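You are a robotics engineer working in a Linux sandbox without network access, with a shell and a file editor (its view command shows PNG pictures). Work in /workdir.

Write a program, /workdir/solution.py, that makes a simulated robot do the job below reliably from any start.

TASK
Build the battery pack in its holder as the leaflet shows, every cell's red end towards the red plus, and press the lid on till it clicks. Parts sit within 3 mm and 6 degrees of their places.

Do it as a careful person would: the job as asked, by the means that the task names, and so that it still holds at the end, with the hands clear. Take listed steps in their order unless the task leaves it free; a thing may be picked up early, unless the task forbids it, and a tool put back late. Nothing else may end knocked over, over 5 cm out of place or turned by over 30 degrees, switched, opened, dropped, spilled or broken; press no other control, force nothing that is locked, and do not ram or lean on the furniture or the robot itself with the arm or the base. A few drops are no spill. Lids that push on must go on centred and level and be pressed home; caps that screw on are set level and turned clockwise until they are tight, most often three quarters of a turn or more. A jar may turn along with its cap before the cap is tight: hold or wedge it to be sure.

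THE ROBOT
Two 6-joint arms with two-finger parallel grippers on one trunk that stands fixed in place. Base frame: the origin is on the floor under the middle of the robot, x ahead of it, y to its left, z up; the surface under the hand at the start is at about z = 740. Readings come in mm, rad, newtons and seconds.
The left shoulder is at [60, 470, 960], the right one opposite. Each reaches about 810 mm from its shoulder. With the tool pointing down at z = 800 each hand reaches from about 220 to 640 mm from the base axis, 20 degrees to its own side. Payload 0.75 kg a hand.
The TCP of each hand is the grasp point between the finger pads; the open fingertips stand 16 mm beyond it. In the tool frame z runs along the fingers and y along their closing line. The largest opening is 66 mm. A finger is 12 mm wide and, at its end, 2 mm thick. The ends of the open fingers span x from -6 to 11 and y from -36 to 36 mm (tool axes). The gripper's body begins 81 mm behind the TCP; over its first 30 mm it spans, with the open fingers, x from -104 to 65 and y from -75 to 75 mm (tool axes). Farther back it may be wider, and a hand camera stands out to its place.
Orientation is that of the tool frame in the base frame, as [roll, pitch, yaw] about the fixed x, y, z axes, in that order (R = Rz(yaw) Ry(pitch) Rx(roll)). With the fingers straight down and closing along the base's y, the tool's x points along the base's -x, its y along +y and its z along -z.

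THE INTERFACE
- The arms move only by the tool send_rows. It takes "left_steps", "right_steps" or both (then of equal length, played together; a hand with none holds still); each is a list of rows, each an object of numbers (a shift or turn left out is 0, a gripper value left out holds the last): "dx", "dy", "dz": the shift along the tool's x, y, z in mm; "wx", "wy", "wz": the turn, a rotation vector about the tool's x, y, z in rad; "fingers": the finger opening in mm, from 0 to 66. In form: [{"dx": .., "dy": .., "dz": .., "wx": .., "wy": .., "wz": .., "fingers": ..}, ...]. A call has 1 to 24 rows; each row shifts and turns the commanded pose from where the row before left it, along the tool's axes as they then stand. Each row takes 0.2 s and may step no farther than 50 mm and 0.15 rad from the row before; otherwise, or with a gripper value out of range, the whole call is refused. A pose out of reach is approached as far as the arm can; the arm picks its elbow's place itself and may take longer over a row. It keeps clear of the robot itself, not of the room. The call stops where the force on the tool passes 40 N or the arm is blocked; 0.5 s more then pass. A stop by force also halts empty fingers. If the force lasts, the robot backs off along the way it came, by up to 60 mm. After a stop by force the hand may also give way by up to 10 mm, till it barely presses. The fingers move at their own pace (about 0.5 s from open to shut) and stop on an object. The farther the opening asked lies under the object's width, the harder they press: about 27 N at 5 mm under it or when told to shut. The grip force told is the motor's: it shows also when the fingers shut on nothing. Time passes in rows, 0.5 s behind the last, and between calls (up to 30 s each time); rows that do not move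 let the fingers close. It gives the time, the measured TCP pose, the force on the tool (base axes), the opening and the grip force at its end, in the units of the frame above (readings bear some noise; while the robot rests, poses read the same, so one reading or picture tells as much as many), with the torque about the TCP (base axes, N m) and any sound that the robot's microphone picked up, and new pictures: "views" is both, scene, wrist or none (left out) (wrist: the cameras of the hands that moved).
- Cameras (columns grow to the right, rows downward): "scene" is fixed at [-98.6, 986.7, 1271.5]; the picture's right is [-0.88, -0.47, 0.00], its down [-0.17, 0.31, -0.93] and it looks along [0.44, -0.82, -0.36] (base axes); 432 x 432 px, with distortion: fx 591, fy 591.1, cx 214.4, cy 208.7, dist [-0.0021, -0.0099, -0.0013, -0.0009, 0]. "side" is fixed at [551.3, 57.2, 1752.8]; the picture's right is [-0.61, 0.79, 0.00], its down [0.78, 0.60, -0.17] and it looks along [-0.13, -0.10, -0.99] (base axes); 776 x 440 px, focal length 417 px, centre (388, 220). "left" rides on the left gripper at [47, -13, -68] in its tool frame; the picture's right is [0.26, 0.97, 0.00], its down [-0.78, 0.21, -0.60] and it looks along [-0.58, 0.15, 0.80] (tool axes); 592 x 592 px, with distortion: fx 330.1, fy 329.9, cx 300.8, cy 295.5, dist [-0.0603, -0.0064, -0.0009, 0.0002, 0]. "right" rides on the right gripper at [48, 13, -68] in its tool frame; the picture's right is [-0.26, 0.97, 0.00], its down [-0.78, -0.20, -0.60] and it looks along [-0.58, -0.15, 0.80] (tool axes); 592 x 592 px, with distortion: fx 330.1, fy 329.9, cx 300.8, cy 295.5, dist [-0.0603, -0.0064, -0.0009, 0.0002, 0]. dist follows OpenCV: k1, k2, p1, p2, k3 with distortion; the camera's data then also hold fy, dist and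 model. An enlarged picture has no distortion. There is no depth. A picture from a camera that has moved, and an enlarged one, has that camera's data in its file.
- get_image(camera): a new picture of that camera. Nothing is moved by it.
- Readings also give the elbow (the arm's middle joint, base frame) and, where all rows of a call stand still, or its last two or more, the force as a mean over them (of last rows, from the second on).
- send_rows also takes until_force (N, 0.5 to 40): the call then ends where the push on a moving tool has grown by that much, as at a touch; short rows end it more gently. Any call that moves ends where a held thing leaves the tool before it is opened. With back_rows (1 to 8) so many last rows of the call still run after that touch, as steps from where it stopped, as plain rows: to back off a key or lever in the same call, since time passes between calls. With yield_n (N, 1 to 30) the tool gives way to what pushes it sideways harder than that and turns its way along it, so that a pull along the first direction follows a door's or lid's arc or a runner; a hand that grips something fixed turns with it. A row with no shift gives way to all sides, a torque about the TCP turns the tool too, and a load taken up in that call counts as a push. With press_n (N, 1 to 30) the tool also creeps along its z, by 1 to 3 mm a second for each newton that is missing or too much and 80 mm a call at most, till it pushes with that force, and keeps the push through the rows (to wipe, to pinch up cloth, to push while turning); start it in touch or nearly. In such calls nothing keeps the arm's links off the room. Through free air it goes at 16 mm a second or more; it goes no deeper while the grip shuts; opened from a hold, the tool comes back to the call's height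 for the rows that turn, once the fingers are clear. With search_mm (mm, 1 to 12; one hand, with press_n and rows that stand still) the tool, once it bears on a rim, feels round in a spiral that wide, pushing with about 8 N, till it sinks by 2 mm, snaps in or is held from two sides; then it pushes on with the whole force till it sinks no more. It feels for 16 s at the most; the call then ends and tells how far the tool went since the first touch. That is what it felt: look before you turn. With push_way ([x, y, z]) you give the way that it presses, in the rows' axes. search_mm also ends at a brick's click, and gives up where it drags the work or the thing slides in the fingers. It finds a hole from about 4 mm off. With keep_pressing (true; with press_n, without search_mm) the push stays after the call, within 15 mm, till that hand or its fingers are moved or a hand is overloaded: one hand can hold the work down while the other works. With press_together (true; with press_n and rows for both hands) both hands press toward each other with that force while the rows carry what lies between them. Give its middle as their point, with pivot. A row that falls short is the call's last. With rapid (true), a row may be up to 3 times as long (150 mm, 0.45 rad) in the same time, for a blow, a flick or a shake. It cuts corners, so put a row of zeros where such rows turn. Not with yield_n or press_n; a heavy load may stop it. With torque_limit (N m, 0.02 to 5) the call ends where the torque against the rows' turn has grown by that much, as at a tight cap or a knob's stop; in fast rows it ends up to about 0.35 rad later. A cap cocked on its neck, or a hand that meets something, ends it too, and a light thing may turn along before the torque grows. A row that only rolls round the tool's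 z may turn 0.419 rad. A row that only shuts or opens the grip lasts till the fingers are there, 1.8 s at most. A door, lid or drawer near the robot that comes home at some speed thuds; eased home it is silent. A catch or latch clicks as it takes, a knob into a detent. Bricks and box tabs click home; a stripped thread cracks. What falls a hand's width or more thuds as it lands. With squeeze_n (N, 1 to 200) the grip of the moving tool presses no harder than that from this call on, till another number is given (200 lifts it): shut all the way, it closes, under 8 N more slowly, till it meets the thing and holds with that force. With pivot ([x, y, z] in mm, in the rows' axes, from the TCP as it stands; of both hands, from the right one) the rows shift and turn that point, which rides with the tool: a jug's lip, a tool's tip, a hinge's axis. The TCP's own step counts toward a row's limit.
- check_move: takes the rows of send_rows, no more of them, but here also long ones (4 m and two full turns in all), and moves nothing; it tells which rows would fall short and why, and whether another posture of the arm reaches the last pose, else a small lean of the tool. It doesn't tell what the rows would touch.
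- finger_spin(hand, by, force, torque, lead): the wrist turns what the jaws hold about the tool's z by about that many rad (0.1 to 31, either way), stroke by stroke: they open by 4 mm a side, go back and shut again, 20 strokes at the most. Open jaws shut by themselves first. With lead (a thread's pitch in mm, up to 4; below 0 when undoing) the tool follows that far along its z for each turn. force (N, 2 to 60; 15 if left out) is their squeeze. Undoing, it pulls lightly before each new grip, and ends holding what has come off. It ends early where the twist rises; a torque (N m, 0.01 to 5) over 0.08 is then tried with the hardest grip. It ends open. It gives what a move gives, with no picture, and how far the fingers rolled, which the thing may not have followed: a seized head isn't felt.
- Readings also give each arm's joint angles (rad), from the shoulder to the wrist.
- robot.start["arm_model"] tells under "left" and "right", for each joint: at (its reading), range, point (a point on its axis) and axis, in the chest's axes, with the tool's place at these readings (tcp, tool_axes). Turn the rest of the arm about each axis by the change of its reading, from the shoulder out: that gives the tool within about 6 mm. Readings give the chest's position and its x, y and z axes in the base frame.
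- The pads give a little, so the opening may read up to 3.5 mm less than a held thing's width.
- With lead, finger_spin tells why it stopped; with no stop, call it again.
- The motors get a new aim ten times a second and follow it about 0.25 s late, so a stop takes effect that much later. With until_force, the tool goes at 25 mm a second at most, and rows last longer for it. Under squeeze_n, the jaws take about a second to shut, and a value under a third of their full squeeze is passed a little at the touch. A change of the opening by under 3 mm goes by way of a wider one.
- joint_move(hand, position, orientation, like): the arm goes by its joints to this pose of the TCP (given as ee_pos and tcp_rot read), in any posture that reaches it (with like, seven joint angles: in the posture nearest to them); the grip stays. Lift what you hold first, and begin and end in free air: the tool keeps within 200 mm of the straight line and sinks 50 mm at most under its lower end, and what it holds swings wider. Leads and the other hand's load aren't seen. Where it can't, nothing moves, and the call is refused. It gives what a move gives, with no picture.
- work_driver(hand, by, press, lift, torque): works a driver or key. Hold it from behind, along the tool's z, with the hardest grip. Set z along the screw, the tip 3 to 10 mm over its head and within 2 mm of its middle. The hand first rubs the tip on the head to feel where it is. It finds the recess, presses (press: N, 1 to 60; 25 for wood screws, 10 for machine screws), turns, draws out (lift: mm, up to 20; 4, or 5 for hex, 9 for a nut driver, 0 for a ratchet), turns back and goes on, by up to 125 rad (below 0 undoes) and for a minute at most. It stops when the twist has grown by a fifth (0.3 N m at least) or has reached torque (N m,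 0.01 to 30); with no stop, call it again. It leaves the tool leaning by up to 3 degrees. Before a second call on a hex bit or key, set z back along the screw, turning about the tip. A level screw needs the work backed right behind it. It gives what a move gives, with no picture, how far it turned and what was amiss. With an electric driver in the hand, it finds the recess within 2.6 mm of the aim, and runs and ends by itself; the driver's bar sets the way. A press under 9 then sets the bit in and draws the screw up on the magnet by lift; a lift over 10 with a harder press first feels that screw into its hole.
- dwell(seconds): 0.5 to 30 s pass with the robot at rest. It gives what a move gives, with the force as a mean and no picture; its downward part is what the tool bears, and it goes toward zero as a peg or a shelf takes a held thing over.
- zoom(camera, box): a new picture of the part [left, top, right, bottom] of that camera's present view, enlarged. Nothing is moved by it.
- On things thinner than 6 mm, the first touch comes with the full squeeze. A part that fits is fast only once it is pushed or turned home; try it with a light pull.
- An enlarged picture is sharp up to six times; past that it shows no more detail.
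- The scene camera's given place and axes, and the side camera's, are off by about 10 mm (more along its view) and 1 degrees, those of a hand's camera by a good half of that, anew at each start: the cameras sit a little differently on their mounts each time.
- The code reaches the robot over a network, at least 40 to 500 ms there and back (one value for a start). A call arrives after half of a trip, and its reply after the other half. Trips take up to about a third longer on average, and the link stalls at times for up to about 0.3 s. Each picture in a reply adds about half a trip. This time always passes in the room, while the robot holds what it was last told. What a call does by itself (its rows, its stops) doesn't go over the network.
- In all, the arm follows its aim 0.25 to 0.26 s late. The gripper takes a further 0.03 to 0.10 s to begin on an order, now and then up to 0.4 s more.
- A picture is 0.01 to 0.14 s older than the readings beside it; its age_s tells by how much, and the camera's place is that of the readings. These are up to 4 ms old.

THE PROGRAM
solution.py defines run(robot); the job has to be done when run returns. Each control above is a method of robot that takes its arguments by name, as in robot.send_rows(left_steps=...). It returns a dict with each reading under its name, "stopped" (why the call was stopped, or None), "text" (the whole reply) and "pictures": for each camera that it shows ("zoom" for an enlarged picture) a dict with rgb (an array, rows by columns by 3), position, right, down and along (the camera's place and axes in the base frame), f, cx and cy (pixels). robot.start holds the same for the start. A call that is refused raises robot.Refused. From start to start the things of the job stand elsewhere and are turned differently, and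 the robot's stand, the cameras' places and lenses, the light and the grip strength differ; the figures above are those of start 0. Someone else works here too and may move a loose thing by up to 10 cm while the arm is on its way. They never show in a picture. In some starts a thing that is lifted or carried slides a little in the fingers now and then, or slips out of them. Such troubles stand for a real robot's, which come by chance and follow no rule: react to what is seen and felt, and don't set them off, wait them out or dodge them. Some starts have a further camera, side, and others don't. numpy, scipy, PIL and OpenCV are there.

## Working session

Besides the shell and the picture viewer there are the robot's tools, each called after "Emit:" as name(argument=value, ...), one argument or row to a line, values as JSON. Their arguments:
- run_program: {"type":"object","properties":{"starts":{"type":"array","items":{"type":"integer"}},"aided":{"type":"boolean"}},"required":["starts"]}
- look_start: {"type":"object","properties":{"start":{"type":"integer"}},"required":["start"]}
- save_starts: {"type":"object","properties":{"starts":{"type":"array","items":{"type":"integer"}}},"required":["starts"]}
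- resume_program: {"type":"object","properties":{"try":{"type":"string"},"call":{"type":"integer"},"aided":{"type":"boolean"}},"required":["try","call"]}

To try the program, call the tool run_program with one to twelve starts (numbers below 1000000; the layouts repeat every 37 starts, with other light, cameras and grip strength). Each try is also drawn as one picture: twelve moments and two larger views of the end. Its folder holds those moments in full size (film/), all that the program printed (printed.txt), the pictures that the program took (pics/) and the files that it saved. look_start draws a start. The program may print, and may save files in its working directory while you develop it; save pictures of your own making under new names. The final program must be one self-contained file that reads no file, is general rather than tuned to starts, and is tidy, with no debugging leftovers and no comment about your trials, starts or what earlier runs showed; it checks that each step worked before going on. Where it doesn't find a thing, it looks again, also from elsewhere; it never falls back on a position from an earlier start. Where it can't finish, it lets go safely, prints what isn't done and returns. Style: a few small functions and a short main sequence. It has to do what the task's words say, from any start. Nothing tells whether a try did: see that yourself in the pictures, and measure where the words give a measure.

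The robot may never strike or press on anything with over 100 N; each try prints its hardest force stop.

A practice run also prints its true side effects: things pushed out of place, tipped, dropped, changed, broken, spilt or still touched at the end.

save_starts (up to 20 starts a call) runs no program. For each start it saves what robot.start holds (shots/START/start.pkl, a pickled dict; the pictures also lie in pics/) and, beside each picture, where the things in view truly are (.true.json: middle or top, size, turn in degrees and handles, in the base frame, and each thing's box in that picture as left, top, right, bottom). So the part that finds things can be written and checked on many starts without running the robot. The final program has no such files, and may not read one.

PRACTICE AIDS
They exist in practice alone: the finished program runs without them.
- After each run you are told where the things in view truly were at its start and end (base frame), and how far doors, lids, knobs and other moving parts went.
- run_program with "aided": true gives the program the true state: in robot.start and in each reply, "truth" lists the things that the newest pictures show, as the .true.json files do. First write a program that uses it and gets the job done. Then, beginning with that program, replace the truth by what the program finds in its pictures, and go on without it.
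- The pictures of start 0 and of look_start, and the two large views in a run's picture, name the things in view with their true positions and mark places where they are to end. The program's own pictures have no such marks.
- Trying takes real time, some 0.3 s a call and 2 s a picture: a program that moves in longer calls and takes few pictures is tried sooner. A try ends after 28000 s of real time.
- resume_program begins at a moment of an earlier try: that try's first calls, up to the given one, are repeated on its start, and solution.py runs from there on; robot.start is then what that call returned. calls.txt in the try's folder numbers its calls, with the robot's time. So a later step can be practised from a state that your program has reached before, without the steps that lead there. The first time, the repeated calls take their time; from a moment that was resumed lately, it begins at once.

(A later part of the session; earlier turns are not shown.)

```bash
cd /workdir && cat src/i_hands.py src/j_main.py
```

```text
# ---------------------------------------------------------------- taking and putting

MOVED = spread_of(5, 4, .7, .5, .5, 4)
JOLTED = spread_of(1.5, 1.5, 1, 3, 3, 2)
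ASKEW = spread_of(3, 3, 4, 8, 8, 5)
SLID = spread_of(3, .3, 3, 1, 5, .5)
BUMPED = spread_of(2.5, 2.5, 1.5, .7, .5, .7)
DEPTH = {"shell": 6.1, "plate": 10, "board": 8, "connector": 10, "cutout": 8, "cell": 18, "lid": 5.5}
TRIES = 6, 9
OFFSETS = ((0, 0), (0, 0), (1, 0), (-1, 0), (0, .9), (0, -.9))


def hover(arm, thing, grip):
    """Brings the open hand over its grip on a part, and sees exactly where that part is."""
    before = thing.place()
    arm.world.use(arm).travel(raised(before @ grip, 35))
    arm.fingers(66)
    thing.loosen(spread_of(.7, .7, .5, .1, .1, .5))
    view = View(arm)
    if view.moved(thing) or not view.track(thing, .75 * SURE[thing.kind], MOVED):
        thing.lose()
        raise Setback(f"the {thing.kind} is no longer where it was")
    if length(between(before, thing.place()) * (1, 1, 1, 0, 0, 60)) > 10:
        raise Setback(f"the {thing.kind} has moved")


def reach(arm, goal, opening):
    """Lets the fingers down to a pose."""
    arm.fingers(opening)
    arm.glide(raised(goal, 9))
    arm.square(arm.tool, raised(goal, 9), DEG)
    arm.approach(arm.tool, raised(goal, 2.5), 1.5)
    arm.approach(arm.tool, goal, 1.5)
    miss = (arm.tool.place() - goal)[:3, 3]
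    log("reach", miss)  # dev
    if arm.reply["stopped"] or miss[2] > 2.5 or length(miss[:2]) > 4:
        raise Setback("the fingers did not get down")


def take(way):
    """Looks at a part from close by, grips it and lifts it."""
    thing, arm, grips, grip = way.thing, way.arm, way.grips, way.grip
    hover(arm, thing, grip)
    goal = thing.place() @ grip
    try:
        reach(arm, goal, grips.width + 10)
        if thing.parent is None and thing.place()[2, 3] > TABLE + 12:
            arm.world.stands.append(thing.place()[:3, 3])
        arm.grasp(thing, grips)
        arm.lift(34)
        watch(arm)
    except Setback:
        arm.failures.append(goal)
        raise


def see_pack(view):
    """Refines where the holder, the shell and what is in it are."""
    world = view.world
    world.shell.loosen(spread_of(.2, .2, 0, 0, 0, .05))
    for thing in world.known():
        if thing.seated or thing is world.holder:
            large = thing in (world.shell, world.holder)
            if not large or view.match(thing).amount > 25:
                view.track(thing, .35, BUMPED if thing is world.shell else None, .1)


def watch(arm):
    """Checks that the part is still in the hand, and refines where it and the pack are."""
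    arm.check_hold()
    view = View(arm)
    see_pack(view)
    arm.held.loosen(arm.grips.spread(SLID) / 200)
    view.track(arm.held, .4, arm.grips.spread(SLID), .12)


def release(arm, base, rest, opening):
    """Lets go, and tells whether the part then is at a pose on a base."""
    thing, arm.held = arm.held, None
    arm.fingers(opening)
    thing.put(base, rest, JOLTED / 4)
    arm.lift(34)
    arm.fingers(66)
    view, least = View(arm), .7 * SURE[thing.kind]
    see_pack(view)
    if not view.track(thing, least, JOLTED):
        view = look_at(arm.world, thing.place()[:3, 3], 170, [arm]) or view
        see_pack(view)
        if not view.track(thing, least, ASKEW):
            thing.lose()
            return False
    miss = between(rest, thing.local)
    log("rest", thing.kind, thing.known, miss / [1, 1, 1, DEG, DEG, DEG])  # dev
    return length(miss[:3]) < 2.5 and length(miss[4:]) < 5 * DEG


def easiest(arm, places, costs):
    """Which of some poses the held part is best brought to; None if the hand reaches none."""
    thing, grips = arm.held, arm.grips
    costs = costs + ease(arm, places, inverse(thing.local)[None], grips.width + grips.spare, [thing])[:, 0]
    log("easiest", costs.min(), fmt(places[costs.argmin()]))  # dev
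    return costs.argmin() if costs.min() < np.inf else None


def set_down(arm, places, costs):
    """Stands the held part on the table."""
    thing, holder = arm.held, arm.world.holder
    choice = easiest(arm, places, costs.clip(None, 100))
    if choice is None:
        raise Trouble(f"there is no place for the {thing.kind}")
    place = places[choice]
    arm.travel(raised(place, 22) @ inverse(thing.local))
    watch(arm)
    arm.glide(raised(place, 9) @ inverse(thing.local))
    arm.square(thing, raised(place, 9), .6 * DEG)
    place = pose(*(thing.place() - place)[:2, 3]) @ place
    arm.approach(thing, raised(place, 1.5), np.inf)
    arm.shift(thing, raised(thing.place(), place[2, 3] - thing.place()[2, 3] - .2), free=False)
    log("table", between(place, thing.place()) / [1, 1, 1, DEG, DEG, DEG])  # dev
    release(arm, holder, inverse(holder.place()) @ pose(*(thing.place() - place)[:2, 3]) @ place,
            arm.grips.width + 9 if thing.kind == "shell" else 66)


def enter(arm, rim, depth):
    """Lines the held part up over the rim of its opening and lets it down; tells whether it went in."""
    thing = arm.held
    arm.square(thing, raised(rim, 11), .4 / thing.shape.high[0])
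    arm.approach(thing, raised(rim, 4.5), 1.5)
    aside = arm.approach(thing, raised(rim, 1.8), .6)
    log("above", between(rim, thing.place()) / [1, 1, 1, DEG, DEG, DEG])  # dev
    if aside > 1 or arm.reply["stopped"]:
        return False
    arm.shift(thing, raised(rim, -4), free=False)
    for _ in range(2):
        inside = rim[2, 3] - thing.place()[2, 3]
        if 1.5 < inside < depth - 1.7:
            arm.shift(thing, raised(thing.place(), max(inside - depth + .7, -5)), free=False)
    log("down", depth, between(rim, thing.place()) / [1, 1, 1, DEG, DEG, DEG])  # dev
    return rim[2, 3] - thing.place()[2, 3] > depth / 2


def insert(arm, base, seat):
    """Puts the held part into its seat on a base; gives the pose that it will rest in, or None."""
    thing = arm.held
    choice = easiest(arm, base.place() @ seat @ arm.grips.ends, arm.grips.end_costs)
    if choice is None:
        return None
    end = arm.grips.ends[choice]
    depth = DEPTH[thing.kind] - end[2, 3] * (thing.kind == "cell")

    def rim(offset=(0, 0)):
        return raised(base.place() @ seat @ pose(*offset) @ end, depth)

    arm.travel(pose(x=-70 * (thing.kind == "lid"), z=22) @ rim() @ inverse(thing.local))
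    watch(arm)
    for offset in OFFSETS:
        arm.glide(*(raised(rim(offset), height) @ inverse(thing.local) for height in (20, 11)))
        watch(arm)
        if enter(arm, rim(offset), depth) and (thing.kind != "lid" or press(arm)):
            return seat @ pose(yaw=np.pi * (end[0, 0] < 0))
        arm.lift(20)
        arm.check_hold()
    arm.failures.append(rim() @ inverse(thing.local))
    return None


def press(arm):
    """Presses the held lid down, harder and harder, till it clicks."""
    down = (arm.tool.place()[:3, :3].T @ (0, 0, -1)).tolist()
    for force in (8, 14, 20, 25):
        arm.send(16 * [{"dz": 0}], press_n=force, push_way=down)
        log("press", force, fmt(inverse(arm.world.shell.place()) @ arm.held.place()), arm.reply[arm.name + "_force"], arm.reply[arm.name + "_moment"], 1e3 * (arm.joints.read - arm.aim), arm.opening)  # dev
        if any(sound in arm.reply["text"] for sound in ("snap", "click")):
            return True
    return False


def draw_nearer(world, lid):
    """Hooks the bar of a lid that lies too far for a grip, and draws it towards the robot."""
    away, arm = pose(yaw=np.pi * (lid.place()[0, 1] < 0)), world.arms[int(lid.place()[1, 3] < 0)]
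    hooks = away @ np.array([pose(x, across, LID_TOP + height + 5.1 * np.sin(lean * DEG), yaw * DEG, lean * DEG)
                             @ pose(yaw=face) @ DOWN @ pose(*-TIP)
                             for x in range(-50, 51, 25) for across, height in ((26, 2.5), (20, 2.5), (16, 4.5))
                             for yaw in range(-120, -59, 15) for lean in range(14, 50, 7) for face in (0, np.pi)])
    tips = carry(hooks, TIP[None])[:, 0]
    costs = ease(arm, lid.place()[None], hooks, 0, [])[0] + (tips[:, 0] / 40) ** 2 - .3 * abs(tips[:, 1])
    if costs.min() == np.inf:
        raise Trouble("the lid is out of reach")
    hook = hooks[costs.argmin()]
    log("HOOK", costs.min(), fmt(lid.place()), fmt(hook @ DOWN), tips[costs.argmin()])  # dev
    hover(arm, lid, hook)
    reach(arm, lid.place() @ hook, 0)
    back, start = -(lid.place() @ away)[:3, 1], arm.tool.place()
    arm.glide(pose(*50 * back) @ start, pose(*44 * back) @ raised(start, 5), free=False)
    arm.lift(34)
    arm.fingers(66)
    lid.put(None, pose(*38 * back) @ lid.place(), 0)
    lid.lose()


def bring(way, base, seat, stops):
    """Carries a part to its seat, or else to a stopover; tells whether it is seated."""
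    take(way)
    rest = insert(way.arm, base, seat) if way.direct else None
    if rest is None:
        set_down(way.arm, *stops)
        return False
    return release(way.arm, base, rest, way.grips.width + way.grips.spare)


def install(world, kind, base, seat):
    """Brings a part of a kind to its seat, by way of the table where one grip does not do."""
    relay = RELAY
    for arm in world.arms:
        arm.failures.clear()
    for _ in range(TRIES[kind == "lid"]):
        try:
            if world.busy.held:
                set_down(world.busy, *stopovers(world, [world.busy.held]))
            survey(world, [kind])
            loose = [thing for thing in world.known() if thing.kind == kind and not thing.seated]
            if not loose:
                raise Trouble(f"no {kind} was found")
            way, stops = plan(world, [thing for thing in loose if thing.parent] or loose, base.place() @ seat, relay)
            log("PLAN", kind, way.cost, way.arm.name, "at", fmt(way.thing.place()), "grip", fmt(way.grip @ DOWN), "direct", way.direct)  # dev
            if kind == "lid" and (way.taking > 14 or way.cost == np.inf):
                draw_nearer(world, way.thing)
            elif way.cost == np.inf:
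                raise Trouble(f"the {kind} is out of reach")
            elif bring(way, base, seat, stops):
                way.thing.seated = True
                return
            else:
                relay *= 3
        except Setback as setback:
            print("Trying again:", setback)
            log("SETBACK", setback)  # dev
            world.busy.lift(34)
            if not world.busy.held:
                world.busy.fingers(66)
    raise Trouble(f"a {kind} could not be put in")


def seats(world):
    """(kind, base, pose on that base) in the order of the leaflet."""
    shell = world.shell
    yield "shell", world.holder, pose(z=BASE)
    for bay in (-1.5, -.5, .5, 1.5):
        yield "plate", shell, pose(bay * (PITCH - .2), -LANE / 2, 11.5, 90 * DEG)
    yield "board", shell, pose(-40.2, 33.45, 11.5)
    yield "connector", shell, pose(46.3, 33.4, 11.5)
    yield "cutout", shell, pose(88.45, 33.4, 11)
    for lane, bay in itertools.product((.5, -.5, -1.5), range(3)):
        tops = sorted(carry(thing.local, np.array([0, 0, 9]))[0] for thing in world.things if thing.kind == "plate")
        middle = np.clip((tops[bay] + tops[bay + 1]) / 2, (bay - 1) * PITCH - 1, (bay - 1) * PITCH + 1)
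        yield "cell", shell, pose(middle, lane * LANE, 11.6)
    yield "lid", shell, pose(z=7)


# ---------------------------------------------------------------- the job

def build(world):
    calibration = Calibration(world)
    for arm in world.arms:
        calibration.learn(arm)
    survey(world, REST)
    for kind, base, seat in seats(world):
        install(world, kind, base, seat)


def finish(world):
    """Puts down what is still held, and takes the hands clear."""
    for arm in sorted(world.arms, key=lambda arm: arm is not world.busy):
        try:
            if arm.held:
                set_down(arm, *stopovers(world, [arm.held]))
            arm.park()
        except Trouble as trouble:
            print(f"The {arm.name} hand is not clear:", trouble)


def run(robot):
    world = World(robot)
    try:
        build(world)
    except (Trouble, robot.Refused) as trouble:
        print(f"Stopped, because {trouble}. Not put in:", ", ".join(thing.kind for thing in world.things[1:] if not thing.seated))
    finish(world)
```

```bash
cd /workdir && cat src/a_math.py src/b_shapes.py src/c_sight.py
```

```text
"""Builds the battery pack: shell, plates, electronics, cells and lid.

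The hand cameras match the known shapes of the parts against their pictures.
One Kalman filter holds where the parts are and how far the arms read wrong.
A planner chooses hand, grip and lean, and puts a part down on the way where
no single grip reaches both ends. Units are mm, rad and newtons.
"""
import collections
import functools
import itertools

import cv2
import numpy as np
from scipy.linalg import block_diag
from scipy.ndimage import maximum_filter1d
from scipy.spatial import ConvexHull
from scipy.spatial.transform import Rotation

TABLE = 740.0
DEG = np.pi / 180


class Trouble(Exception):
    """A step that could not be done."""


class Setback(Trouble):
    """A step that went wrong but can be begun again."""


# ---------------------------------------------------------------- poses

def spin(axis, angle):
    """Rotation matrices about the x, y or z axis (0, 1, 2)."""
    i, j = (axis + 1) % 3, (axis + 2) % 3
    turn = np.zeros(np.shape(angle) + (3, 3))
    turn[..., axis, axis] = 1
    turn[..., i, i] = turn[..., j, j] = np.cos(angle)
    turn[..., j, i] = np.sin(angle)
    turn[..., i, j] = -np.sin(angle)
    return turn


def rigid(turn, place):
    frame = np.zeros(np.shape(turn)[:-2] + (4, 4))
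    frame[..., :3, :3], frame[..., :3, 3], frame[..., 3, 3] = turn, place, 1
    return frame


def pose(x=0, y=0, z=0, yaw=0.0, pitch=0.0, roll=0.0):
    return rigid(spin(2, yaw) @ spin(1, pitch) @ spin(0, roll), (x, y, z))


def nudge(twist):
    """The pose of a shift and a rotation vector."""
    return rigid(Rotation.from_rotvec(twist[3:]).as_matrix(), twist[:3])


def between(start, end):
    """The shift and rotation vector from one pose to another, in the first one's axes."""
    step = inverse(start) @ end
    return np.r_[step[:3, 3], Rotation.from_matrix(step[:3, :3]).as_rotvec()]


def inverse(frame):
    back = frame[:3, :3].T
    return rigid(back, -back @ frame[:3, 3])


def carry(frame, points):
    """Points in the axes of a frame, or of each of many frames, given in the axes around it."""
    if frame.ndim == 2:
        return points @ frame[:3, :3].T.copy() + frame[:3, 3]
    return points @ np.swapaxes(frame[..., :3, :3], -1, -2).copy() + frame[..., None, :3, 3]


def adjoint(frame):
    turn, out = frame[:3, :3], np.zeros((6, 6))
    out[:3, :3] = out[3:, 3:] = turn
    out[:3, 3:] = np.cross(frame[:3, 3], turn.T).T
    return out


def heading(frame):
    return np.arctan2(frame[1, 0], frame[0, 0])


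def length(vectors):
    return np.linalg.norm(vectors, axis=-1)


def raised(frame, height):
    return pose(z=height) @ frame


DOWN = pose(pitch=np.pi)


# ---------------------------------------------------------------- shapes

def rectangle(x0, x1, y0, y1, z):
    return np.array([[x0, y0, z], [x1, y0, z], [x1, y1, z], [x0, y1, z]], float)


def block(x0, x1, y0, y1, z0, z1):
    return np.r_[rectangle(x0, x1, y0, y1, z0), rectangle(x0, x1, y0, y1, z1)]


def ring(x, y, z, radius, sides=12):
    angle = np.arange(sides) * 2 * np.pi / sides
    return np.c_[x + radius * np.cos(angle), y + radius * np.sin(angle), np.full(sides, z)]


def barrel(*rings):
    """Corners of a round body along x, from its (x, radius) pairs."""
    return np.concatenate([ring(0, 0, x, radius, 24)[:, [2, 0, 1]] for x, radius in rings])


def cross(x, y, z, arm, half):
    quarter = np.array([[arm, -half, 0], [arm, half, 0], [half, half, 0]])
    return np.concatenate([quarter @ spin(2, k * np.pi / 2).T for k in range(4)]) + (x, y, z)


def sides(loop, keep=slice(None)):
    """The edges of a flat loop that runs anticlockwise as seen from outside."""
    normal = np.cross(loop, np.roll(loop, -1, 0)).sum(0)
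    normals = np.broadcast_to(normal / length(normal), loop.shape)
    return np.stack([loop, np.roll(loop, -1, 0), normals], 1)[keep]


class Shape:
    """Convex solids, with the look that their outlines and edges have on the inside.

    A patch (length, width, height, look) is what stands out from above, and
    marks (points, look) tell one end from the other.
    """

    def __init__(self, solids, outlines=(), edges=(), patch=None, marks=None):
        self.solids, self.outlines, self.edges = solids, outlines, edges
        self.patch, self.marks = patch, marks
        self.faces = [np.unique(ConvexHull(s).equations.round(5), axis=0) for s in solids]
        self.low, self.high = np.concatenate(solids).min(0), np.concatenate(solids).max(0)
        self.corners = block(*np.c_[self.low, self.high].ravel())


PITCH, LANE, RADIUS = 69.3, 22.28, 9.1
BASE, FLOOR, RIB, WALL = 8.0, 2.5, 11.6, 12.5
LID_TOP, BAR_TOP = 17.3, 27.4
TIP = np.array([3.3, 0, 16])
RISES = (0, 2, 4, 7, 10, 14, 19, 26, 35, 45, 55)
FINGER_POINTS = 4 * len(RISES)
ALONG, ACROSS = [0, 2], [1, 3]


def holder_shape():
    rims = [(-108, 108, -53.5, -47.9), (-108, 25.5, 47.9, 53.5), (67, 108, 47.9, 53.5),
            (-116.2, -110.6, -48, 48), (110.6, 116.2, -48, 48)]
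    edges = [(sides(rectangle(-132, 132, -62.6, 62.6, BASE), ALONG), "pale"),
             (sides(rectangle(-140.3, 140.3, -54, 54, BASE), ACROSS), "pale"),
             (sides(cross(128.25, 0, BASE + .6, 8.1, 2.1)), "red"),
             (sides(rectangle(-130.35, -126.15, -8.1, 8.1, BASE + .6)), "dark")]
    edges += [(sides(ring(x, y, BASE + 1.6, 3.55)), "blue") for x in (-129.3, 129.3) for y in (-50, 50)]
    edges += [(sides(rectangle(*rim, BASE + 6.1), ALONG if k < 3 else ACROSS), "light")
              for k, rim in enumerate(rims)]
    solids = [block(-140.3, 140.3, -62.6, 62.6, 0, BASE)] + [block(*rim, BASE, BASE + 6.1) for rim in rims]
    return Shape(solids, [], edges, (280, 125, BASE, "beige"), (ring(128.25, 0, BASE, 1), "red"))


def shell_shape():
    ribs = [(x - 31.7, x + 31.7, y - .6, y + .6, RIB) for x in (-PITCH, 0, PITCH) for y in (-LANE, 0)]
    walls = [(-105, 105, *y, WALL) for y in ((-44.9, -43.7), (21.5, 23.15), (43.7, 44.9))]
    ends = [(x - .4, x + .4, -44, 44, WALL) for x in (-106.8, 106.8)]
    stops = [(x - .6, x + .6, 24, 43, 10.5) for x in (-97.5, 17.2, 29.1, 63.45, 76.3, 100.6)]
    clamps = [(x - 4.1, x + 4.1, *y, 10.5) for x in (-88.7, 8.2) for y in ((24, 31), (35.9, 43))]
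    cheeks = [(78, 99, *y, 10.5) for y in ((24, 26.8), (39.9, 43))]
    pluses = [(24.15 + x, y, FLOOR + .1) for x in (-PITCH, 0, PITCH) for y in LANE * np.arange(-1.5, 1)]
    edges = [(sides(rectangle(*top), keep), "light")
             for tops, keep in ((ribs + walls, ALONG), (stops + clamps, ACROSS),
                                (clamps[::2] + cheeks[:1], [2]), (clamps[1::2] + cheeks[1:], [0]))
             for top in tops]
    edges += [(sides(cross(*plus, 4.1, 1.1)), "red") for plus in pluses]
    solids = [block(-107.4, 107.4, -45.5, 45.5, 0, FLOOR), block(26.5, 65, 45.5, 52.5, 0, 5)]
    for x0, x1, y0, y1, z in ribs + walls + ends + stops + clamps + cheeks:
        solids.append(np.r_[rectangle(x0, x1, y0, y1, z),
                            block(x0 - .7, x1 + .7, y0 - .7, y1 + .7, FLOOR, z - 1.5)])
    outline = np.r_[block(-107.6, 107.6, -45.7, 45.7, 0, WALL - 2), rectangle(-107.1, 107.1, -44.9, 44.9, WALL)]
    return Shape(solids, [(outline, "dark")], edges, (215, 91, 8, "dark"), (np.array(pluses), "red"))


def plate_shape():
    edges = [(sides(rectangle(-28, 28, -1, 1, 9), ALONG), "light"),
             (sides(rectangle(28, 31, -1.5, 1.5, 9), [0, 1, 2]), "light"),
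             (sides(rectangle(-31, -28, -1.5, 1.5, 9), [0, 2, 3]), "light")]
    return Shape([block(-31, 31, -1, 1, -9, 9)], [], edges, (62, 2, 9, "light"))


def brick_shape(long, wide, high, look):
    body = block(-long / 2, long / 2, -wide / 2, wide / 2, -high / 2, high / 2)
    return Shape([body], [], [(sides(body[4:]), look)], (long, wide, high / 2, look))


def connector_shape():
    body = block(-15, 15, -9, 9, -9, 9)
    return Shape([body], [(body, "blue")], [], (32, 20, 2, "blue"))


def cell_shape():
    green = barrel((-32.5, RADIUS - .7), (-31.7, RADIUS), (20.6, RADIUS))
    red = barrel((20.6, RADIUS), (31.7, RADIUS), (32.5, RADIUS - .7))
    cap = np.array([[x, y, 8] for x in (24, 26, 28) for y in (-4, 0, 4)])
    return Shape([barrel((-32.4, RADIUS - .1), (32.4, RADIUS - .1))], [(green, "green"), (red, "red")],
                 [], (65, 18, 0, "vivid"), (cap, "red"))


def lid_shape():
    body, bar = block(-110.5, 110.5, -47.8, 47.8, 0, LID_TOP), block(-69.4, 69.4, -6.9, 6.9, LID_TOP, BAR_TOP)
    label = np.array([[x, y, LID_TOP] for x in range(-75, 75, 2) for y in range(-38, -17, 3)])
    return Shape([body, bar], [(body, "dark")], [(sides(bar[4:]), "light")],
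                 (222, 98, 9, "dark"), (label, "light"))


def finger_section(side, opening, rise):
    """The corners of a finger so far above its tip."""
    return np.array([[x, side * (opening / 2 + y), TIP[2] - rise] for x in (-1.7 - .35 * rise, 8.5 + .2 * rise)
                     for y in (.096 * rise, 1.77 + .443 * rise)])


@functools.cache
def hand_shape(opening):
    wedges, roots = [], []
    for side in (1, -1):
        wedges.append(np.r_[finger_section(side, opening, 0), finger_section(side, opening, 55)])
        back = [[x, side * (opening / 2 + y), z] for x, z, out in ((-26, -80, 40), (28, -80, 40), (27, -45, 28))
                for y in (5.5, out)]
        roots.append(np.r_[wedges[-1][4:], back])
    return Shape(wedges + roots, [(wedge, "dark") for wedge in wedges])


def hand_points(opening):
    """Points on the fingers, the cameras and the rail, which must stay clear of things."""
    fingers = [finger_section(side, opening, rise)[1::2] for side in (1, -1) for rise in RISES]
    body = [(x, y, z) for x, z, half in ((-104, -94, 22), (-80, -88, 22), (65, -56, 30), (45, -56, 30),
                                         (70, -85, 30), (-25, -81, 75), (30, -81, 75), (-45, -200, 45), (45, -200, 45))
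            for y in np.linspace(-half, half, 5)]
    return np.concatenate(fingers + [body])


SHAPES = {"holder": holder_shape(), "shell": shell_shape(), "plate": plate_shape(),
          "board": brick_shape(110, 3, 18, "green"), "connector": connector_shape(),
          "cutout": brick_shape(20, 10, 17, "white"), "cell": cell_shape(), "lid": lid_shape()}

# ---------------------------------------------------------------- pictures

class Picture:
    """A hand camera's picture with its lens; points are in the camera's own axes."""

    def __init__(self, data):
        self.rgb = cv2.GaussianBlur(data["rgb"].astype("f4"), (0, 0), .6)
        self.focal = np.array([data["f"], data.get("fy", data["f"])])
        self.centre = np.array([data["cx"], data["cy"]])
        self.lens = data.get("dist", np.zeros(5))
        self.size = np.array(self.rgb.shape[1::-1])

    def pixels(self, points):
        x, y = np.moveaxis(points[..., :2] / np.maximum(points[..., 2:], 1), -1, 0)
        k1, k2, p1, p2, k3 = self.lens
        r2 = np.minimum(x * x + y * y, 2.2)
        gain = 1 + r2 * (k1 + r2 * (k2 + r2 * k3))
        bent = np.stack([x * gain + 2 * p1 * x * y + p2 * (r2 + 2 * x * x),
                         y * gain + 2 * p2 * x * y + p1 * (r2 + 2 * y * y)], -1)
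        return self.centre + self.focal * bent

    def shows(self, pixels, border=4):
        return ((pixels > border) & (pixels < self.size - border)).all(-1)

    def colours(self, pixels):
        flat = pixels.reshape(len(pixels), -1, 2).astype("f4")
        found = cv2.remap(self.rgb, flat, None, cv2.INTER_LINEAR, borderMode=cv2.BORDER_REPLICATE)
        return found.reshape(pixels.shape[:-1] + (3,))


def quality(rgb, look):
    """How much a colour has of a look; a step of 1 is a plain edge."""
    total = rgb.sum(-1) + 40
    red, green, blue = np.moveaxis(rgb, -1, 0) / total
    if look in ("light", "dark"):
        return np.log(total) * (5 if look == "light" else -5)
    if look == "beige":
        return 14 * (blue - red) - 5 * np.log(.8 * np.median(total) / total).clip(0)
    if look == "vivid":
        return 14 * np.maximum(green - red, red - green - .25).clip(-.03, .15)
    if look == "white":
        return 5 * np.log(rgb[..., 2] + 15)
    return 15 * {"red": red - green, "green": green - red, "blue": blue - red, "pale": blue - red}[look]


def visible_edges(shape, place):
    """(start, end, look) of the edges that face a camera; the inside is to their left."""
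    eye = inverse(place)[:3, 3]
    for edges, look in shape.edges:
        towards = eye - edges[:, 0]
        for start, end, _ in edges[(towards * edges[:, 2]).sum(1) > .12 * length(towards)]:
            yield start, end, look
    for corners, look in shape.outlines:
        seen = carry(place, corners)
        if seen[:, 2].min() > 5:
            hull = corners[ConvexHull(seen[:, :2] / seen[:, 2:]).vertices[::-1]]
            for start, end in zip(hull, np.roll(hull, -1, 0)):
                yield start, end, look


def hidden(points, shape, place, margin):
    """Which points, given in camera axes, lie behind a shape."""
    back = inverse(place)
    eye, rays = back[:3, 3], points @ back[:3, :3].T
    behind = np.zeros(len(points), bool)
    for faces in shape.faces:
        slope = rays @ faces[:, :3].T + 1e-9
        meet = (margin - faces[:, 3] - faces[:, :3] @ eye) / slope
        enter = np.where(slope < 0, meet, 0).max(1)
        behind |= enter < np.where(slope > 0, meet, 1).min(1).clip(None, 1)
    return behind


class Strokes:
    """Short pieces of a shape's edges, with the colour steps found across each of them.

    The few pieces at the ends of a long part are worth more than those of its sides.
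    """

    def __init__(self, picture, shape, place, covers, spread):
        pieces, looks = [np.zeros((0, 2, 3))], []
        step = max(5.0, length(place[:3, 3]) / 30)
        for start, end, look in visible_edges(shape, place):
            stops = np.linspace(start, end, int(length(end - start) / step) + 2)
            pieces.append(np.stack([stops[:-1], stops[1:]], 1))
            looks += [look] * (len(stops) - 1)
        pieces = np.concatenate(pieces)
        seen = carry(place, pieces)
        ends = picture.pixels(seen)
        keep = picture.shows(ends).all(1) & (length(ends[:, 1] - ends[:, 0]) > 1.5)
        keep &= ~hidden(seen.mean(1), shape, place, -.3)
        for other, other_place, margin in covers:
            keep &= ~hidden(seen.reshape(-1, 3), other, other_place, margin).reshape(-1, 2).any(1)
        self.points, self.looks, ends = pieces[keep].mean(1), np.array(looks)[keep], ends[keep]
        self.span = ends[:, 1] - ends[:, 0]
        self.size = length(self.span).clip(None, 12) / 12
        run = abs(pieces[keep, 1] - pieces[keep, 0])
        crosswise = run[:, 0] < .5 * length(run)
        scarcity = self.size[~crosswise].sum() / (2 * self.size[crosswise].sum() + 1e-9)
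        self.worth = self.size * np.where(crosswise, np.clip(scarcity, 1, 4), 1)
        self.inward = self.span[:, ::-1] * (1, -1) / length(self.span)[:, None]
        self.middle = picture.pixels(carry(place, self.points))
        moved = [picture.pixels(carry(place @ nudge(twist), self.points)) for twist in 1e-5 * np.eye(6)]
        self.slopes = ((moved - self.middle) * self.inward).sum(-1).T / 1e-5
        if len(self.points):
            doubt = np.sqrt(((self.slopes @ spread) * self.slopes).sum(1))
            self.find_steps(picture, np.clip(2.5 * np.quantile(doubt, .9) + 3, 4, 30))

    def find_steps(self, picture, reach, count=5):
        offsets = np.arange(-int(reach) - 2, int(reach) + 2.1, .5)
        line = self.middle[:, None] + np.linspace(-.35, .35, 5)[:, None] * self.span[:, None]
        grid = line[:, :, None] + offsets[:, None] * self.inward[:, None, None]
        profile = picture.colours(grid).mean(1)
        slope = length(np.gradient(profile, axis=1))
        before, here, after = slope[:, 2:-4], slope[:, 3:-3], slope[:, 4:-2]
        peak = (here > before) & (here >= after)
        where = offsets[3:-3] + .25 * (after - before) / np.maximum(2 * here - before - after, 1e-6)
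        inner, outer = profile[:, 6:], profile[:, :-6]
        step = .3 * np.tanh(10 * length(inner - outer) / (length(inner + outer) + 40))
        for look in set(self.looks):
            rows = self.looks == look
            wanted = np.tanh(quality(inner[rows], look) - quality(outer[rows], look))
            step[rows] = np.maximum(step[rows], wanted)
        power = step * peak
        best = np.argsort(-power, axis=1)[:, :count]
        self.steps, self.power = (np.take_along_axis(a, best, 1) for a in (where * peak, power))

    def pull(self, shifts, blur):
        """Where each stroke is drawn to, and how hard, when it stands at these shifts."""
        draw = self.power * np.exp(-.5 * ((self.steps - shifts[..., None]) / blur) ** 2) + 1e-9
        sharp = draw ** 2
        return (sharp * self.steps).sum(-1) / sharp.sum(-1), draw.max(-1)

    def settle(self, centre, spread, tries):
        """The twist that lays the strokes on colour steps best, from many beginnings."""
        root = np.linalg.cholesky(spread + 1e-12 * np.eye(6))
        slopes, base = self.slopes @ root, self.slopes @ centre
        guess = np.random.default_rng(0).normal(size=(tries, 6)) * (np.arange(tries) > 0)[:, None]
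        shifts = (base + guess @ slopes.T) * (tries > 1)
        for blur in (3, 2.2, 1.6, 1.2, 1, .8, .8) if tries > 1 else (1, .8, .8):
            target, draw = self.pull(shifts, blur)
            weighted = (draw * self.worth / blur ** 2)[..., None] * slopes
            system = np.eye(6) + weighted.transpose(0, 2, 1) @ slopes
            guess = np.linalg.solve(system, weighted.transpose(0, 2, 1) @ (target - base)[..., None])[..., 0]
            shifts = base + guess @ slopes.T
        score = self.pull(shifts, .8)[1] @ self.worth - .15 * (guess ** 2).sum(1)
        return centre + root @ guess[score.argmax()]


class Sighting:
    """A shape matched to a picture: its place in camera axes, and how well it is known."""

    def __init__(self, picture, shape, place, spread, covers):
        expected, window, self.support, self.amount = place, spread, 0.0, 0.0
        for tries in (120, 1, 1):
            self.place = place
            strokes = Strokes(picture, shape, place, covers, window)
            if strokes.size.sum() < 1.5:
                return
            twist = strokes.settle(between(place, expected), spread, tries)
            place, window = place @ nudge(twist), 0 * spread
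        target, draw = strokes.pull(strokes.slopes @ twist, .8)
        self.amount = strokes.size.sum()
        self.support = draw @ strokes.worth / strokes.worth.sum()
        weighted = (draw * strokes.size / .8 ** 2)[:, None] * strokes.slopes
        self.firmness, self.drive = weighted.T @ strokes.slopes, weighted.T @ target
        self.strokes, self.twist = strokes, twist


def right_way_round(picture, shape, place):
    """From -1 to 1: whether a shape's marks show where they should, not at the other end."""
    points, look = shape.marks
    here, there = (picture.pixels(carry(place, points * flip)) for flip in ((1, 1, 1), (-1, -1, 1)))
    both = picture.shows(here) & picture.shows(there)
    if both.any():
        ours, theirs = (quality(picture.colours(p[None, both]), look).mean() for p in (here, there))
        return np.tanh(2 * (ours - max(theirs, 1.5 if look == "red" else -np.inf)))
    for pixels, hint in ((here, .2), (there, -.2)):
        if look == "red" and picture.shows(pixels).all():
            return hint * np.sign(quality(picture.colours(pixels[None]), look).mean() - 1.5)
    return 0.0


def plan_view(picture, camera, centre, reach, grain, covers):
    """A level square around a point as seen from above, and where it is really in view."""
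    steps = np.arange(-int(reach / grain), int(reach / grain) + 1) * grain
    x, y = np.meshgrid(steps, steps)
    points = carry(inverse(camera), np.stack([x, y, 0 * x], -1) + centre)
    pixels = picture.pixels(points)
    coarse = points[::4, ::4]
    covered = np.zeros(coarse.shape[:2], bool)
    for shape, place, margin in covers:
        covered |= hidden(coarse.reshape(-1, 3), shape, place, margin).reshape(covered.shape)
    free = cv2.resize((~covered).astype("u1"), x.shape, interpolation=cv2.INTER_NEAREST) > 0
    return picture.colours(pixels), free & picture.shows(pixels) & (points[..., 2] > 30)


def patches(picture, camera, patch, centre, reach, covers, count):
    """Level poses, the best first, where a rectangle of this look stands out near a point."""
    long, wide, height, look = patch
    grain = max(1, wide / 30)
    rgb, free = plan_view(picture, camera, np.add(centre, (0, 0, height)), reach + long / 2, grain, covers)
    if free.sum() < 2 * long * wide / grain ** 2:
        return []
    values = np.zeros(free.shape, "f4")
    values[free] = quality(rgb[free], look)
    values[free] -= np.median(values[free])
    third, width, strip = (2 * int(v / grain / 2) + 1 for v in (long / 3, wide, max(3, wide / 4)))
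    aside, beyond = (width + strip) // 2 + 1, (3 * third + strip) // 2 + 2
    middle, hits = (len(free) - 1) / 2, []
    for yaw in np.linspace(0, np.pi, int(np.pi * long / max(4.5, wide / 2)), endpoint=False):
        turn = cv2.getRotationMatrix2D((middle, middle), yaw / DEG, 1)
        turned = cv2.warpAffine(values, turn, free.shape)
        inside, flank, end = (cv2.blur(turned, size) for size in ((third, width), (third, strip), (strip, width)))
        flanks = np.roll(flank, aside, 0), np.roll(flank, -aside, 0)
        inside -= .25 * (flanks[0] + flanks[1]) + .5 * np.maximum(*flanks)
        score = np.minimum(inside, np.minimum(np.roll(inside, third, 1), np.roll(inside, -third, 1)))
        end -= .5 * (np.roll(flank, aside, 0) + np.roll(flank, -aside, 0))
        score += .3 * inside - .3 * np.maximum(np.roll(end, beyond, 1), np.roll(end, -beyond, 1)).clip(0)
        for _ in range(count):
            _, best, _, (column, row) = cv2.minMaxLoc(score)
            cv2.rectangle(score, (column - 2 * third, row - aside), (column + 2 * third, row + aside), -9, -1)
            shift = spin(2, yaw) @ ((column - middle) * grain, (row - middle) * grain, 0)
            if best > .3 and length(shift) < reach:
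                hits.append((best, pose(*(centre + shift), yaw)))
    kept = []
    for _, hit in sorted(hits, key=lambda hit: -hit[0]):
        apart = [abs(carry(inverse(other), hit[:3, 3])[:2]) / (long, max(wide, 12)) for other in kept]
        if len(kept) < count and all(gap.max() > .6 for gap in apart):
            kept.append(hit)
    return kept
```

```bash
cd /workdir && cat src/d_world.py src/f_arm.py src/f_world.py
```

```text
# ---------------------------------------------------------------- the filter

def spread_of(x, y, z, roll, pitch, yaw):
    """A covariance from deviations in mm and degrees."""
    return np.diag([x, y, z, roll * DEG, pitch * DEG, yaw * DEG]) ** 2


SHAPE_DOUBT = spread_of(.15, .15, .15, .08, .08, .08)


class Filter:
    """A Kalman filter over the small errors of all frames, six numbers for each."""

    def __init__(self):
        self.frames, self.spread = [], np.zeros((0, 0))

    def add(self, frame):
        self.frames.append(frame)
        self.spread = np.pad(self.spread, (0, 6))
        return slice(len(self.spread) - 6, len(self.spread))

    def link(self, camera, thing):
        """How the errors move a thing, in its own axes, as a camera sees it."""
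        return adjoint(inverse(thing.place())) @ (thing.motion() - camera.motion())

    def doubt(self, camera, thing):
        link = self.link(camera, thing)
        return link @ self.spread @ link.T

    def weigh(self, change, spread, camera, thing, sighting):
        """A change of the errors and their spread, with one more sighting weighed in."""
        soften = np.linalg.inv(np.eye(6) + sighting.firmness @ SHAPE_DOUBT)
        link = self.link(camera, thing)
        miss = between(sighting.place, inverse(camera.place()) @ thing.place()) + link @ change
        shared = spread @ link.T
        gain = shared @ np.linalg.inv(np.eye(6) + soften @ sighting.firmness @ link @ shared) @ soften
        spread = spread - gain @ sighting.firmness @ shared.T
        return change + gain @ (sighting.drive - sighting.firmness @ miss), (spread + spread.T) / 2

    def adjust(self, change):
        for frame in self.frames:
            frame.adjust(change[frame.slot])

    def learn(self, camera, thing, sighting):
        done = np.zeros(len(self.spread))
        for _ in range(3):
            change, spread = self.weigh(-done, self.spread, camera, thing, sighting)
            self.adjust(change)
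            done += change
        self.spread = spread


class Frame:
    """A pose that rides on another frame, or on the ground where it has no parent."""

    def __init__(self, errors, parent=None, local=None, spread=0.0):
        self.errors, self.slot = errors, errors.add(self)
        self.put(parent, local, spread)

    def put(self, parent, local, spread):
        self.parent = parent
        self.local = self.first = np.eye(4) if local is None else local
        self.errors.spread[self.slot] = self.errors.spread[:, self.slot] = 0
        self.loosen(spread)

    def loosen(self, spread):
        self.errors.spread[self.slot, self.slot] += spread

    def fade(self, keep, spread):
        """Forgets all but a share of an error that wanders about zero."""
        self.local = nudge(keep * between(np.eye(4), self.local))
        self.errors.spread[self.slot] *= keep
        self.errors.spread[:, self.slot] *= keep
        self.loosen((1 - keep ** 2) * spread)

    def adjust(self, twist):
        self.local = self.local @ nudge(twist)

    def strayed(self):
        """All that has been learned of its error."""
        return between(self.first, self.local)

    def place(self):
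        return self.parent.place() @ self.local if self.parent else self.local

    def motion(self):
        """The twist, in base axes, that each error of the filter gives this frame."""
        motion = self.parent.motion() if self.parent else np.zeros((6, len(self.errors.spread)))
        motion[:, self.slot] = adjoint(self.place())
        return motion


class Thing(Frame):
    def __init__(self, errors, kind):
        super().__init__(errors)
        self.kind, self.shape = kind, SHAPES[kind]
        self.known = self.lost = self.seated = False

    def lose(self):
        """Keeps no more than the place where the thing was last."""
        log("LOST", self.kind, fmt(self.place()))  # dev
        self.put(None, self.place(), 0)
        self.known, self.lost, self.seated = False, True, False

    def distance(self, points):
        """How far points are from the thing, as seen from above."""
        local = carry(inverse(self.place()), points)
        return length((local - local.clip(self.shape.low, self.shape.high))[..., :2])

# ---------------------------------------------------------------- moving an arm

SAG = np.array([1, 1.024, 1, 1, 1, 1])
CREEP = np.array([.04, .016, .14, .02, .08, .01])
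NUDGES = rigid(np.broadcast_to(np.eye(3), (15 * 15 * 25, 3, 3)), np.mgrid[-7:8, -7:8, -20:5].reshape(3, -1).T)
WEIGHTS = np.array([1, 1, .4, 50, 50, 40])
PLAY = spread_of(.3, .3, .3, .09, .09, .09)
PINCHED = spread_of(1.8, .3, .6, 1.5, 1, .5)
BULK = np.array([[-104, 0, -94], [70, 0, -85], [0, 75, -90], [0, -75, -90], [0, 0, -HAND]])
TRUNK = 200
ROW = ("dx", "dy", "dz", "wx", "wy", "wz")


def slack(joints):
    """How far friction keeps each joint from its aim."""
    return 1e-3 * np.array([3.1, 14.2 + 12.6 * joints[1], 8.7, 2.8, 5.2, 4.2])


class Arm:
    """An arm with soft joints, which stick within some slack of their aim and creep from there."""

    def __init__(self, world, robot, name):
        self.world, self.robot, self.name, self.side = world, robot, name, SIDES[name]
        tool = read_tool(robot.start, name)
        self.mount = inverse(tool) @ read_camera(robot.start["pictures"][name])
        self.joints = Joints(world.errors, self.side, tool)
        self.tool = Frame(world.errors, self.joints, spread=PLAY)
        self.camera = Frame(world.errors, self.tool, self.mount, spread_of(4, 4, 7, .4, .4, .4))
        self.aim, self.held, self.grips, self.parked, self.failures = self.joints.read, None, None, False, []
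        self.note(robot.start)

    def note(self, reply):
        self.stands_at(read_tool(reply, self.name))
        self.reply, self.opening = reply, reply[self.name + "_opening"]
        self.tool.shape = hand_shape(round(self.opening, 1))

    def stands_at(self, tool):
        read = joints_for(self.side, tool)
        self.tool.fade(np.exp(-length(read - self.joints.read) / .8), PLAY)
        self.joints.read = read

    def solve(self, tools):
        """The joint readings at which the tool truly has these poses."""
        return self.joints.reading_for(tools @ inverse(self.tool.local))

    def strain(self, tools):
        """A cost that grows near the joints' limits and near the trunk, and is endless past them."""
        joints = self.solve(tools)
        trunk = length(carry(tools, BULK)[..., :2]).min(-1, keepdims=True) - TRUNK
        spare = np.concatenate([np.minimum(joints - LOWEST, HIGHEST - joints), trunk / 60], -1)
        return np.where(spare.min(-1) > 0, (1 - spare / .5).clip(0) ** 2 @ (2, 2, 3, 1, 2, 1, 4), np.inf)

    def rows(self, aim):
        for count in itertools.count(1):
            poses = [chain(self.side, joints)[0] for joints in np.linspace(self.aim, aim, count + 1)]
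            steps = np.array([between(*pair) for pair in itertools.pairwise(poses)])
            if length(steps[:, :3]).max() < 45 and length(steps[:, 3:]).max() < .14:
                self.aim = aim
                return [dict(zip(ROW, step)) for step in steps.round(6).tolist()]

    def send(self, rows, **options):
        """Plays rows, and tells whether they ran to their end."""
        for first in range(0, len(rows), 24):
            self.note(self.robot.send_rows(**{self.name + "_steps": rows[first:first + 24]}, **options))
            if self.reply["stopped"]:
                self.aim = self.joints.read
                return False
        return True

    def follow(self, path, free=True):
        """Leads the joints through readings, each aim set beyond them by the slack."""
        rows, last = [], self.joints.read
        start = last  # dev
        for joints in path:
            way = np.sign(joints - last) * (abs(joints - last) > 1.5e-3)
            taut, aim = (np.where(way, (at + way * slack(at)) / SAG, self.aim) for at in (last, joints))
            if abs(taut - self.aim).max() > .008 and abs(joints - last).max() < .08:
                rows += self.rows(taut)
            rows += self.rows(aim)
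            last = np.where(way, joints, last)
        ended = self.send(rows)
        log_move(self, start, last, "F", way < 0, way != 0, free)  # dev
        if ended and free:
            miss = (self.joints.read - last) * abs(way)
            self.aim = self.aim + miss - .4 * miss.clip(-.015, .015)
        return ended

    def glide(self, *goals, free=True):
        """Goes straight from pose to pose."""
        poses = []
        for start, goal in itertools.pairwise((self.tool.place(), *goals)):
            twist = between(start, goal)
            count = int(max(length(twist[:3]), 100 * length(twist[3:])) / 6) + 1
            poses += [start @ nudge(twist * share) for share in np.linspace(0, 1, count + 1)[1:]]
        return self.follow(self.solve(np.array(poses)), free)

    def lift(self, height):
        """Goes straight up; the first stretch may still be in touch with something."""
        start = self.tool.place()
        self.glide(raised(start, 14), free=False)
        self.glide(raised(start, height))

    def shift(self, frame, goal, free=True):
        """Takes a frame on the tool to a pose close by. The aim does not turn, which would jolt the arm."""
        start, room = self.joints.read, slack(self.joints.read)
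        effect = adjoint(inverse(frame.place())) @ self.joints.motion()[:, self.joints.slot] * WEIGHTS[:, None]
        aims = joints_for(self.side, NUDGES @ chain(self.side, self.aim)[0])
        pulls = aims * SAG - start
        moves = pulls - (1 - CREEP) * pulls.clip(-room, room)
        unsure = .11 * (pulls.clip(-room, room) - (self.aim * SAG - start).clip(-room, room))
        misses = moves @ effect.T - between(frame.place(), goal) * WEIGHTS
        best = (length(misses) ** 2 + unsure ** 2 @ (effect ** 2).sum(0)).argmin()
        ended = self.send(self.rows(aims[best]))
        log_move(self, start, start + moves[best], "S", moves[best] < 0, abs(pulls[best]) > room, free, between(goal, frame.place())[:3])  # dev
        if ended and free:
            self.aim = self.aim + np.where(abs(pulls[best]) > room, .7, .3) * (self.joints.read - start - moves[best])

    def square(self, frame, goal, tolerance):
        """Comes down on a pose anew till a frame on the tool is turned like it, to within an angle."""
        for _ in range(4):
            log("square", between(frame.place(), goal) / [1, 1, 1, DEG, DEG, DEG])  # dev
            miss = between(frame.place(), goal)
            if self.reply["stopped"] or length(miss[3:] * (.3, .5, 1)) < tolerance and length(miss[:3]) < 6:
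                return
            tool = goal @ inverse(frame.place()) @ self.tool.place()
            self.glide(raised(tool, 7), tool)

    def approach(self, frame, goal, tolerance):
        """Lets a frame on the tool down to a pose in short steps; gives how far off it ends sideways."""
        for _ in range(7):
            miss = frame.place()[:3, 3] - goal[:3, 3]
            if self.reply["stopped"] or miss[2] < 1.2 and (length(miss[:2]) < tolerance or miss[2] < -1.2):
                break
            self.shift(frame, raised(goal, max(0, miss[2] - 3)))
        return length((frame.place() - goal)[:2, 3])

    def points(self):
        points = hand_points(self.opening)
        if self.held:
            points = np.r_[points, carry(self.held.local, self.held.shape.corners)]
        return points

    def route(self, goal):
        """Tool poses that lead up, over and down to a pose."""
        start, end = self.joints.read, self.solve(goal)
        route = np.linspace(start, end, int(abs(end - start).max() / .09) + 2)
        tools = np.array([self.joints.place_at(joints) for joints in route]) @ self.tool.local
        lifts = maximum_filter1d((55 - self.world.headroom(carry(tools, self.points())).min(1)).clip(0), 3)
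        poses = [raised(tools[0], lift) for lift in np.arange(20, lifts[0], 20)]
        poses += [raised(tool, lift) for tool, lift in zip(tools, lifts)]
        return np.array(poses + [raised(goal, lift) for lift in np.arange(0, lifts[-1], 20)[::-1]])

    def travel(self, goal):
        self.parked = False
        for _ in range(3):
            ended = self.follow(self.solve(self.route(goal)))
            if self.held:
                self.check_hold()
            if ended and length(between(self.tool.place(), goal)[:3]) < 15:
                return
            if not ended:
                self.lift(25)
        self.failures.append(goal)
        raise Setback("an arm is held up")

    def park(self):
        if not self.parked:
            self.travel(pose(290, -400 * self.side, 1000, .3 * self.side) @ DOWN)
            self.parked = True

    def fingers(self, opening):
        if not self.send([{"fingers": float(opening)}]):
            self.send([{"fingers": float(opening)}])

    def grasp(self, thing, grips):
        """Shuts the fingers, which turn a part square to their pads and centre it."""
        self.fingers(0)
        if self.opening > grips.width + 1:
            self.fingers(self.opening + 6)
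            raise Setback(f"the fingers closed on more than the {thing.kind}")
        local = inverse(self.tool.place()) @ thing.place() @ grips.axes
        across = np.array([0, np.sign(local[1, 1]), 0])
        along = local[:3, 0] * (1, 0, 1) / length(local[::2, 0])
        turn = np.c_[along, across, np.cross(along, across)]
        pinched = rigid(turn, TIP - turn @ (carry(inverse(local), TIP) * (1, 0, 1)))
        thing.put(self.tool, pinched @ inverse(grips.axes), grips.spread(PINCHED))
        self.held, self.grips = thing, grips
        log("grasp", thing.kind, self.opening, fmt(inverse(thing.local) @ DOWN), "was", fmt(grips.axes @ inverse(local) @ DOWN))  # dev

    def check_hold(self):
        if self.opening < self.grips.width / 2:
            thing, self.held = self.held, None
            thing.lose()
            raise Setback(f"the {thing.kind} is not in the hand")

# ---------------------------------------------------------------- the table

class World:
    """The things of the job, the two arms, and the room that is left between them."""

    def __init__(self, robot):
        self.errors = Filter()
        kinds = ["holder", "shell", "lid", "board", "connector", "cutout"] + 4 * ["plate"] + 9 * ["cell"]
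        self.things = [Thing(self.errors, kind) for kind in kinds]
        self.holder, self.shell, self.lid = self.things[:3]
        self.holder.put(None, pose(500, 0, TABLE, -90 * DEG), spread_of(100, 100, .3, .03, .03, 20))
        for thing in self.things[1:]:
            thing.put(None, self.holder.local @ pose(yaw=90 * DEG * (thing.kind == "plate")), 0)
        self.arms = [Arm(self, robot, name) for name in SIDES]
        self.stands, self.bare, self.busy = [], [], self.arms[0]

    def known(self):
        return [thing for thing in self.things if thing.known]

    def use(self, arm):
        for other in self.arms:
            if other is not arm:
                other.park()
        self.busy = arm
        return arm

    def headroom(self, points):
        """Heights over the table, over the leaflet behind the holder or the boxes beyond the tray.

        The leaflet is taken to stand close, but behind any spot where the table was seen to be bare.
        """
        back = inverse(self.holder.place())
        along, across, height = np.moveaxis(carry(back, points.reshape(-1, 3)), -1, 0)
        front = 100
        for spot in carry(back, np.reshape(self.bare, (-1, 3))):
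            front = np.maximum(front, min(spot[1], 135) + 30 - .2 * abs(along - spot[0]))
        leaflet = np.minimum(1.6 * (across - front), 8 * (along + 160)).clip(0, 280)
        boxes = (8 * (along - 345)).clip(0, 80)
        return (height - np.maximum(leaflet, boxes)).reshape(points.shape[:-1])

    def clearance(self, points, ignored):
        """How far points are from the known things, up to 10 mm."""
        flat = points.reshape(-1, 3)
        x, y, z = flat.T.astype("f4", order="C")
        gaps = np.full(len(flat), 10.0)
        for thing in self.known():
            if thing not in ignored:
                corners = carry(thing.place(), thing.shape.corners).astype("f4")
                low, high = corners.min(0) - 10, corners.max(0) + 10
                near = np.flatnonzero((z < high[2]) & (x > low[0]) & (x < high[0]) & (y > low[1]) & (y < high[1]))
                local = carry(inverse(thing.place()), flat[near]).T
                for faces in thing.shape.faces:
                    gaps[near] = np.minimum(gaps[near], (faces[:, :3] @ local + faces[:, 3:]).max(0))
        return gaps.reshape(points.shape[:-1])

    def vacant(self, place, margin):
        """Whether a thing may lie here: on the table, and not inside another."""
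        middle = place[:3, 3]
        on_table = carry(inverse(self.holder.place()), middle)[1] > -250 and self.headroom(middle) > -60
        return on_table and min(thing.distance(middle) for thing in self.known()) > margin
```

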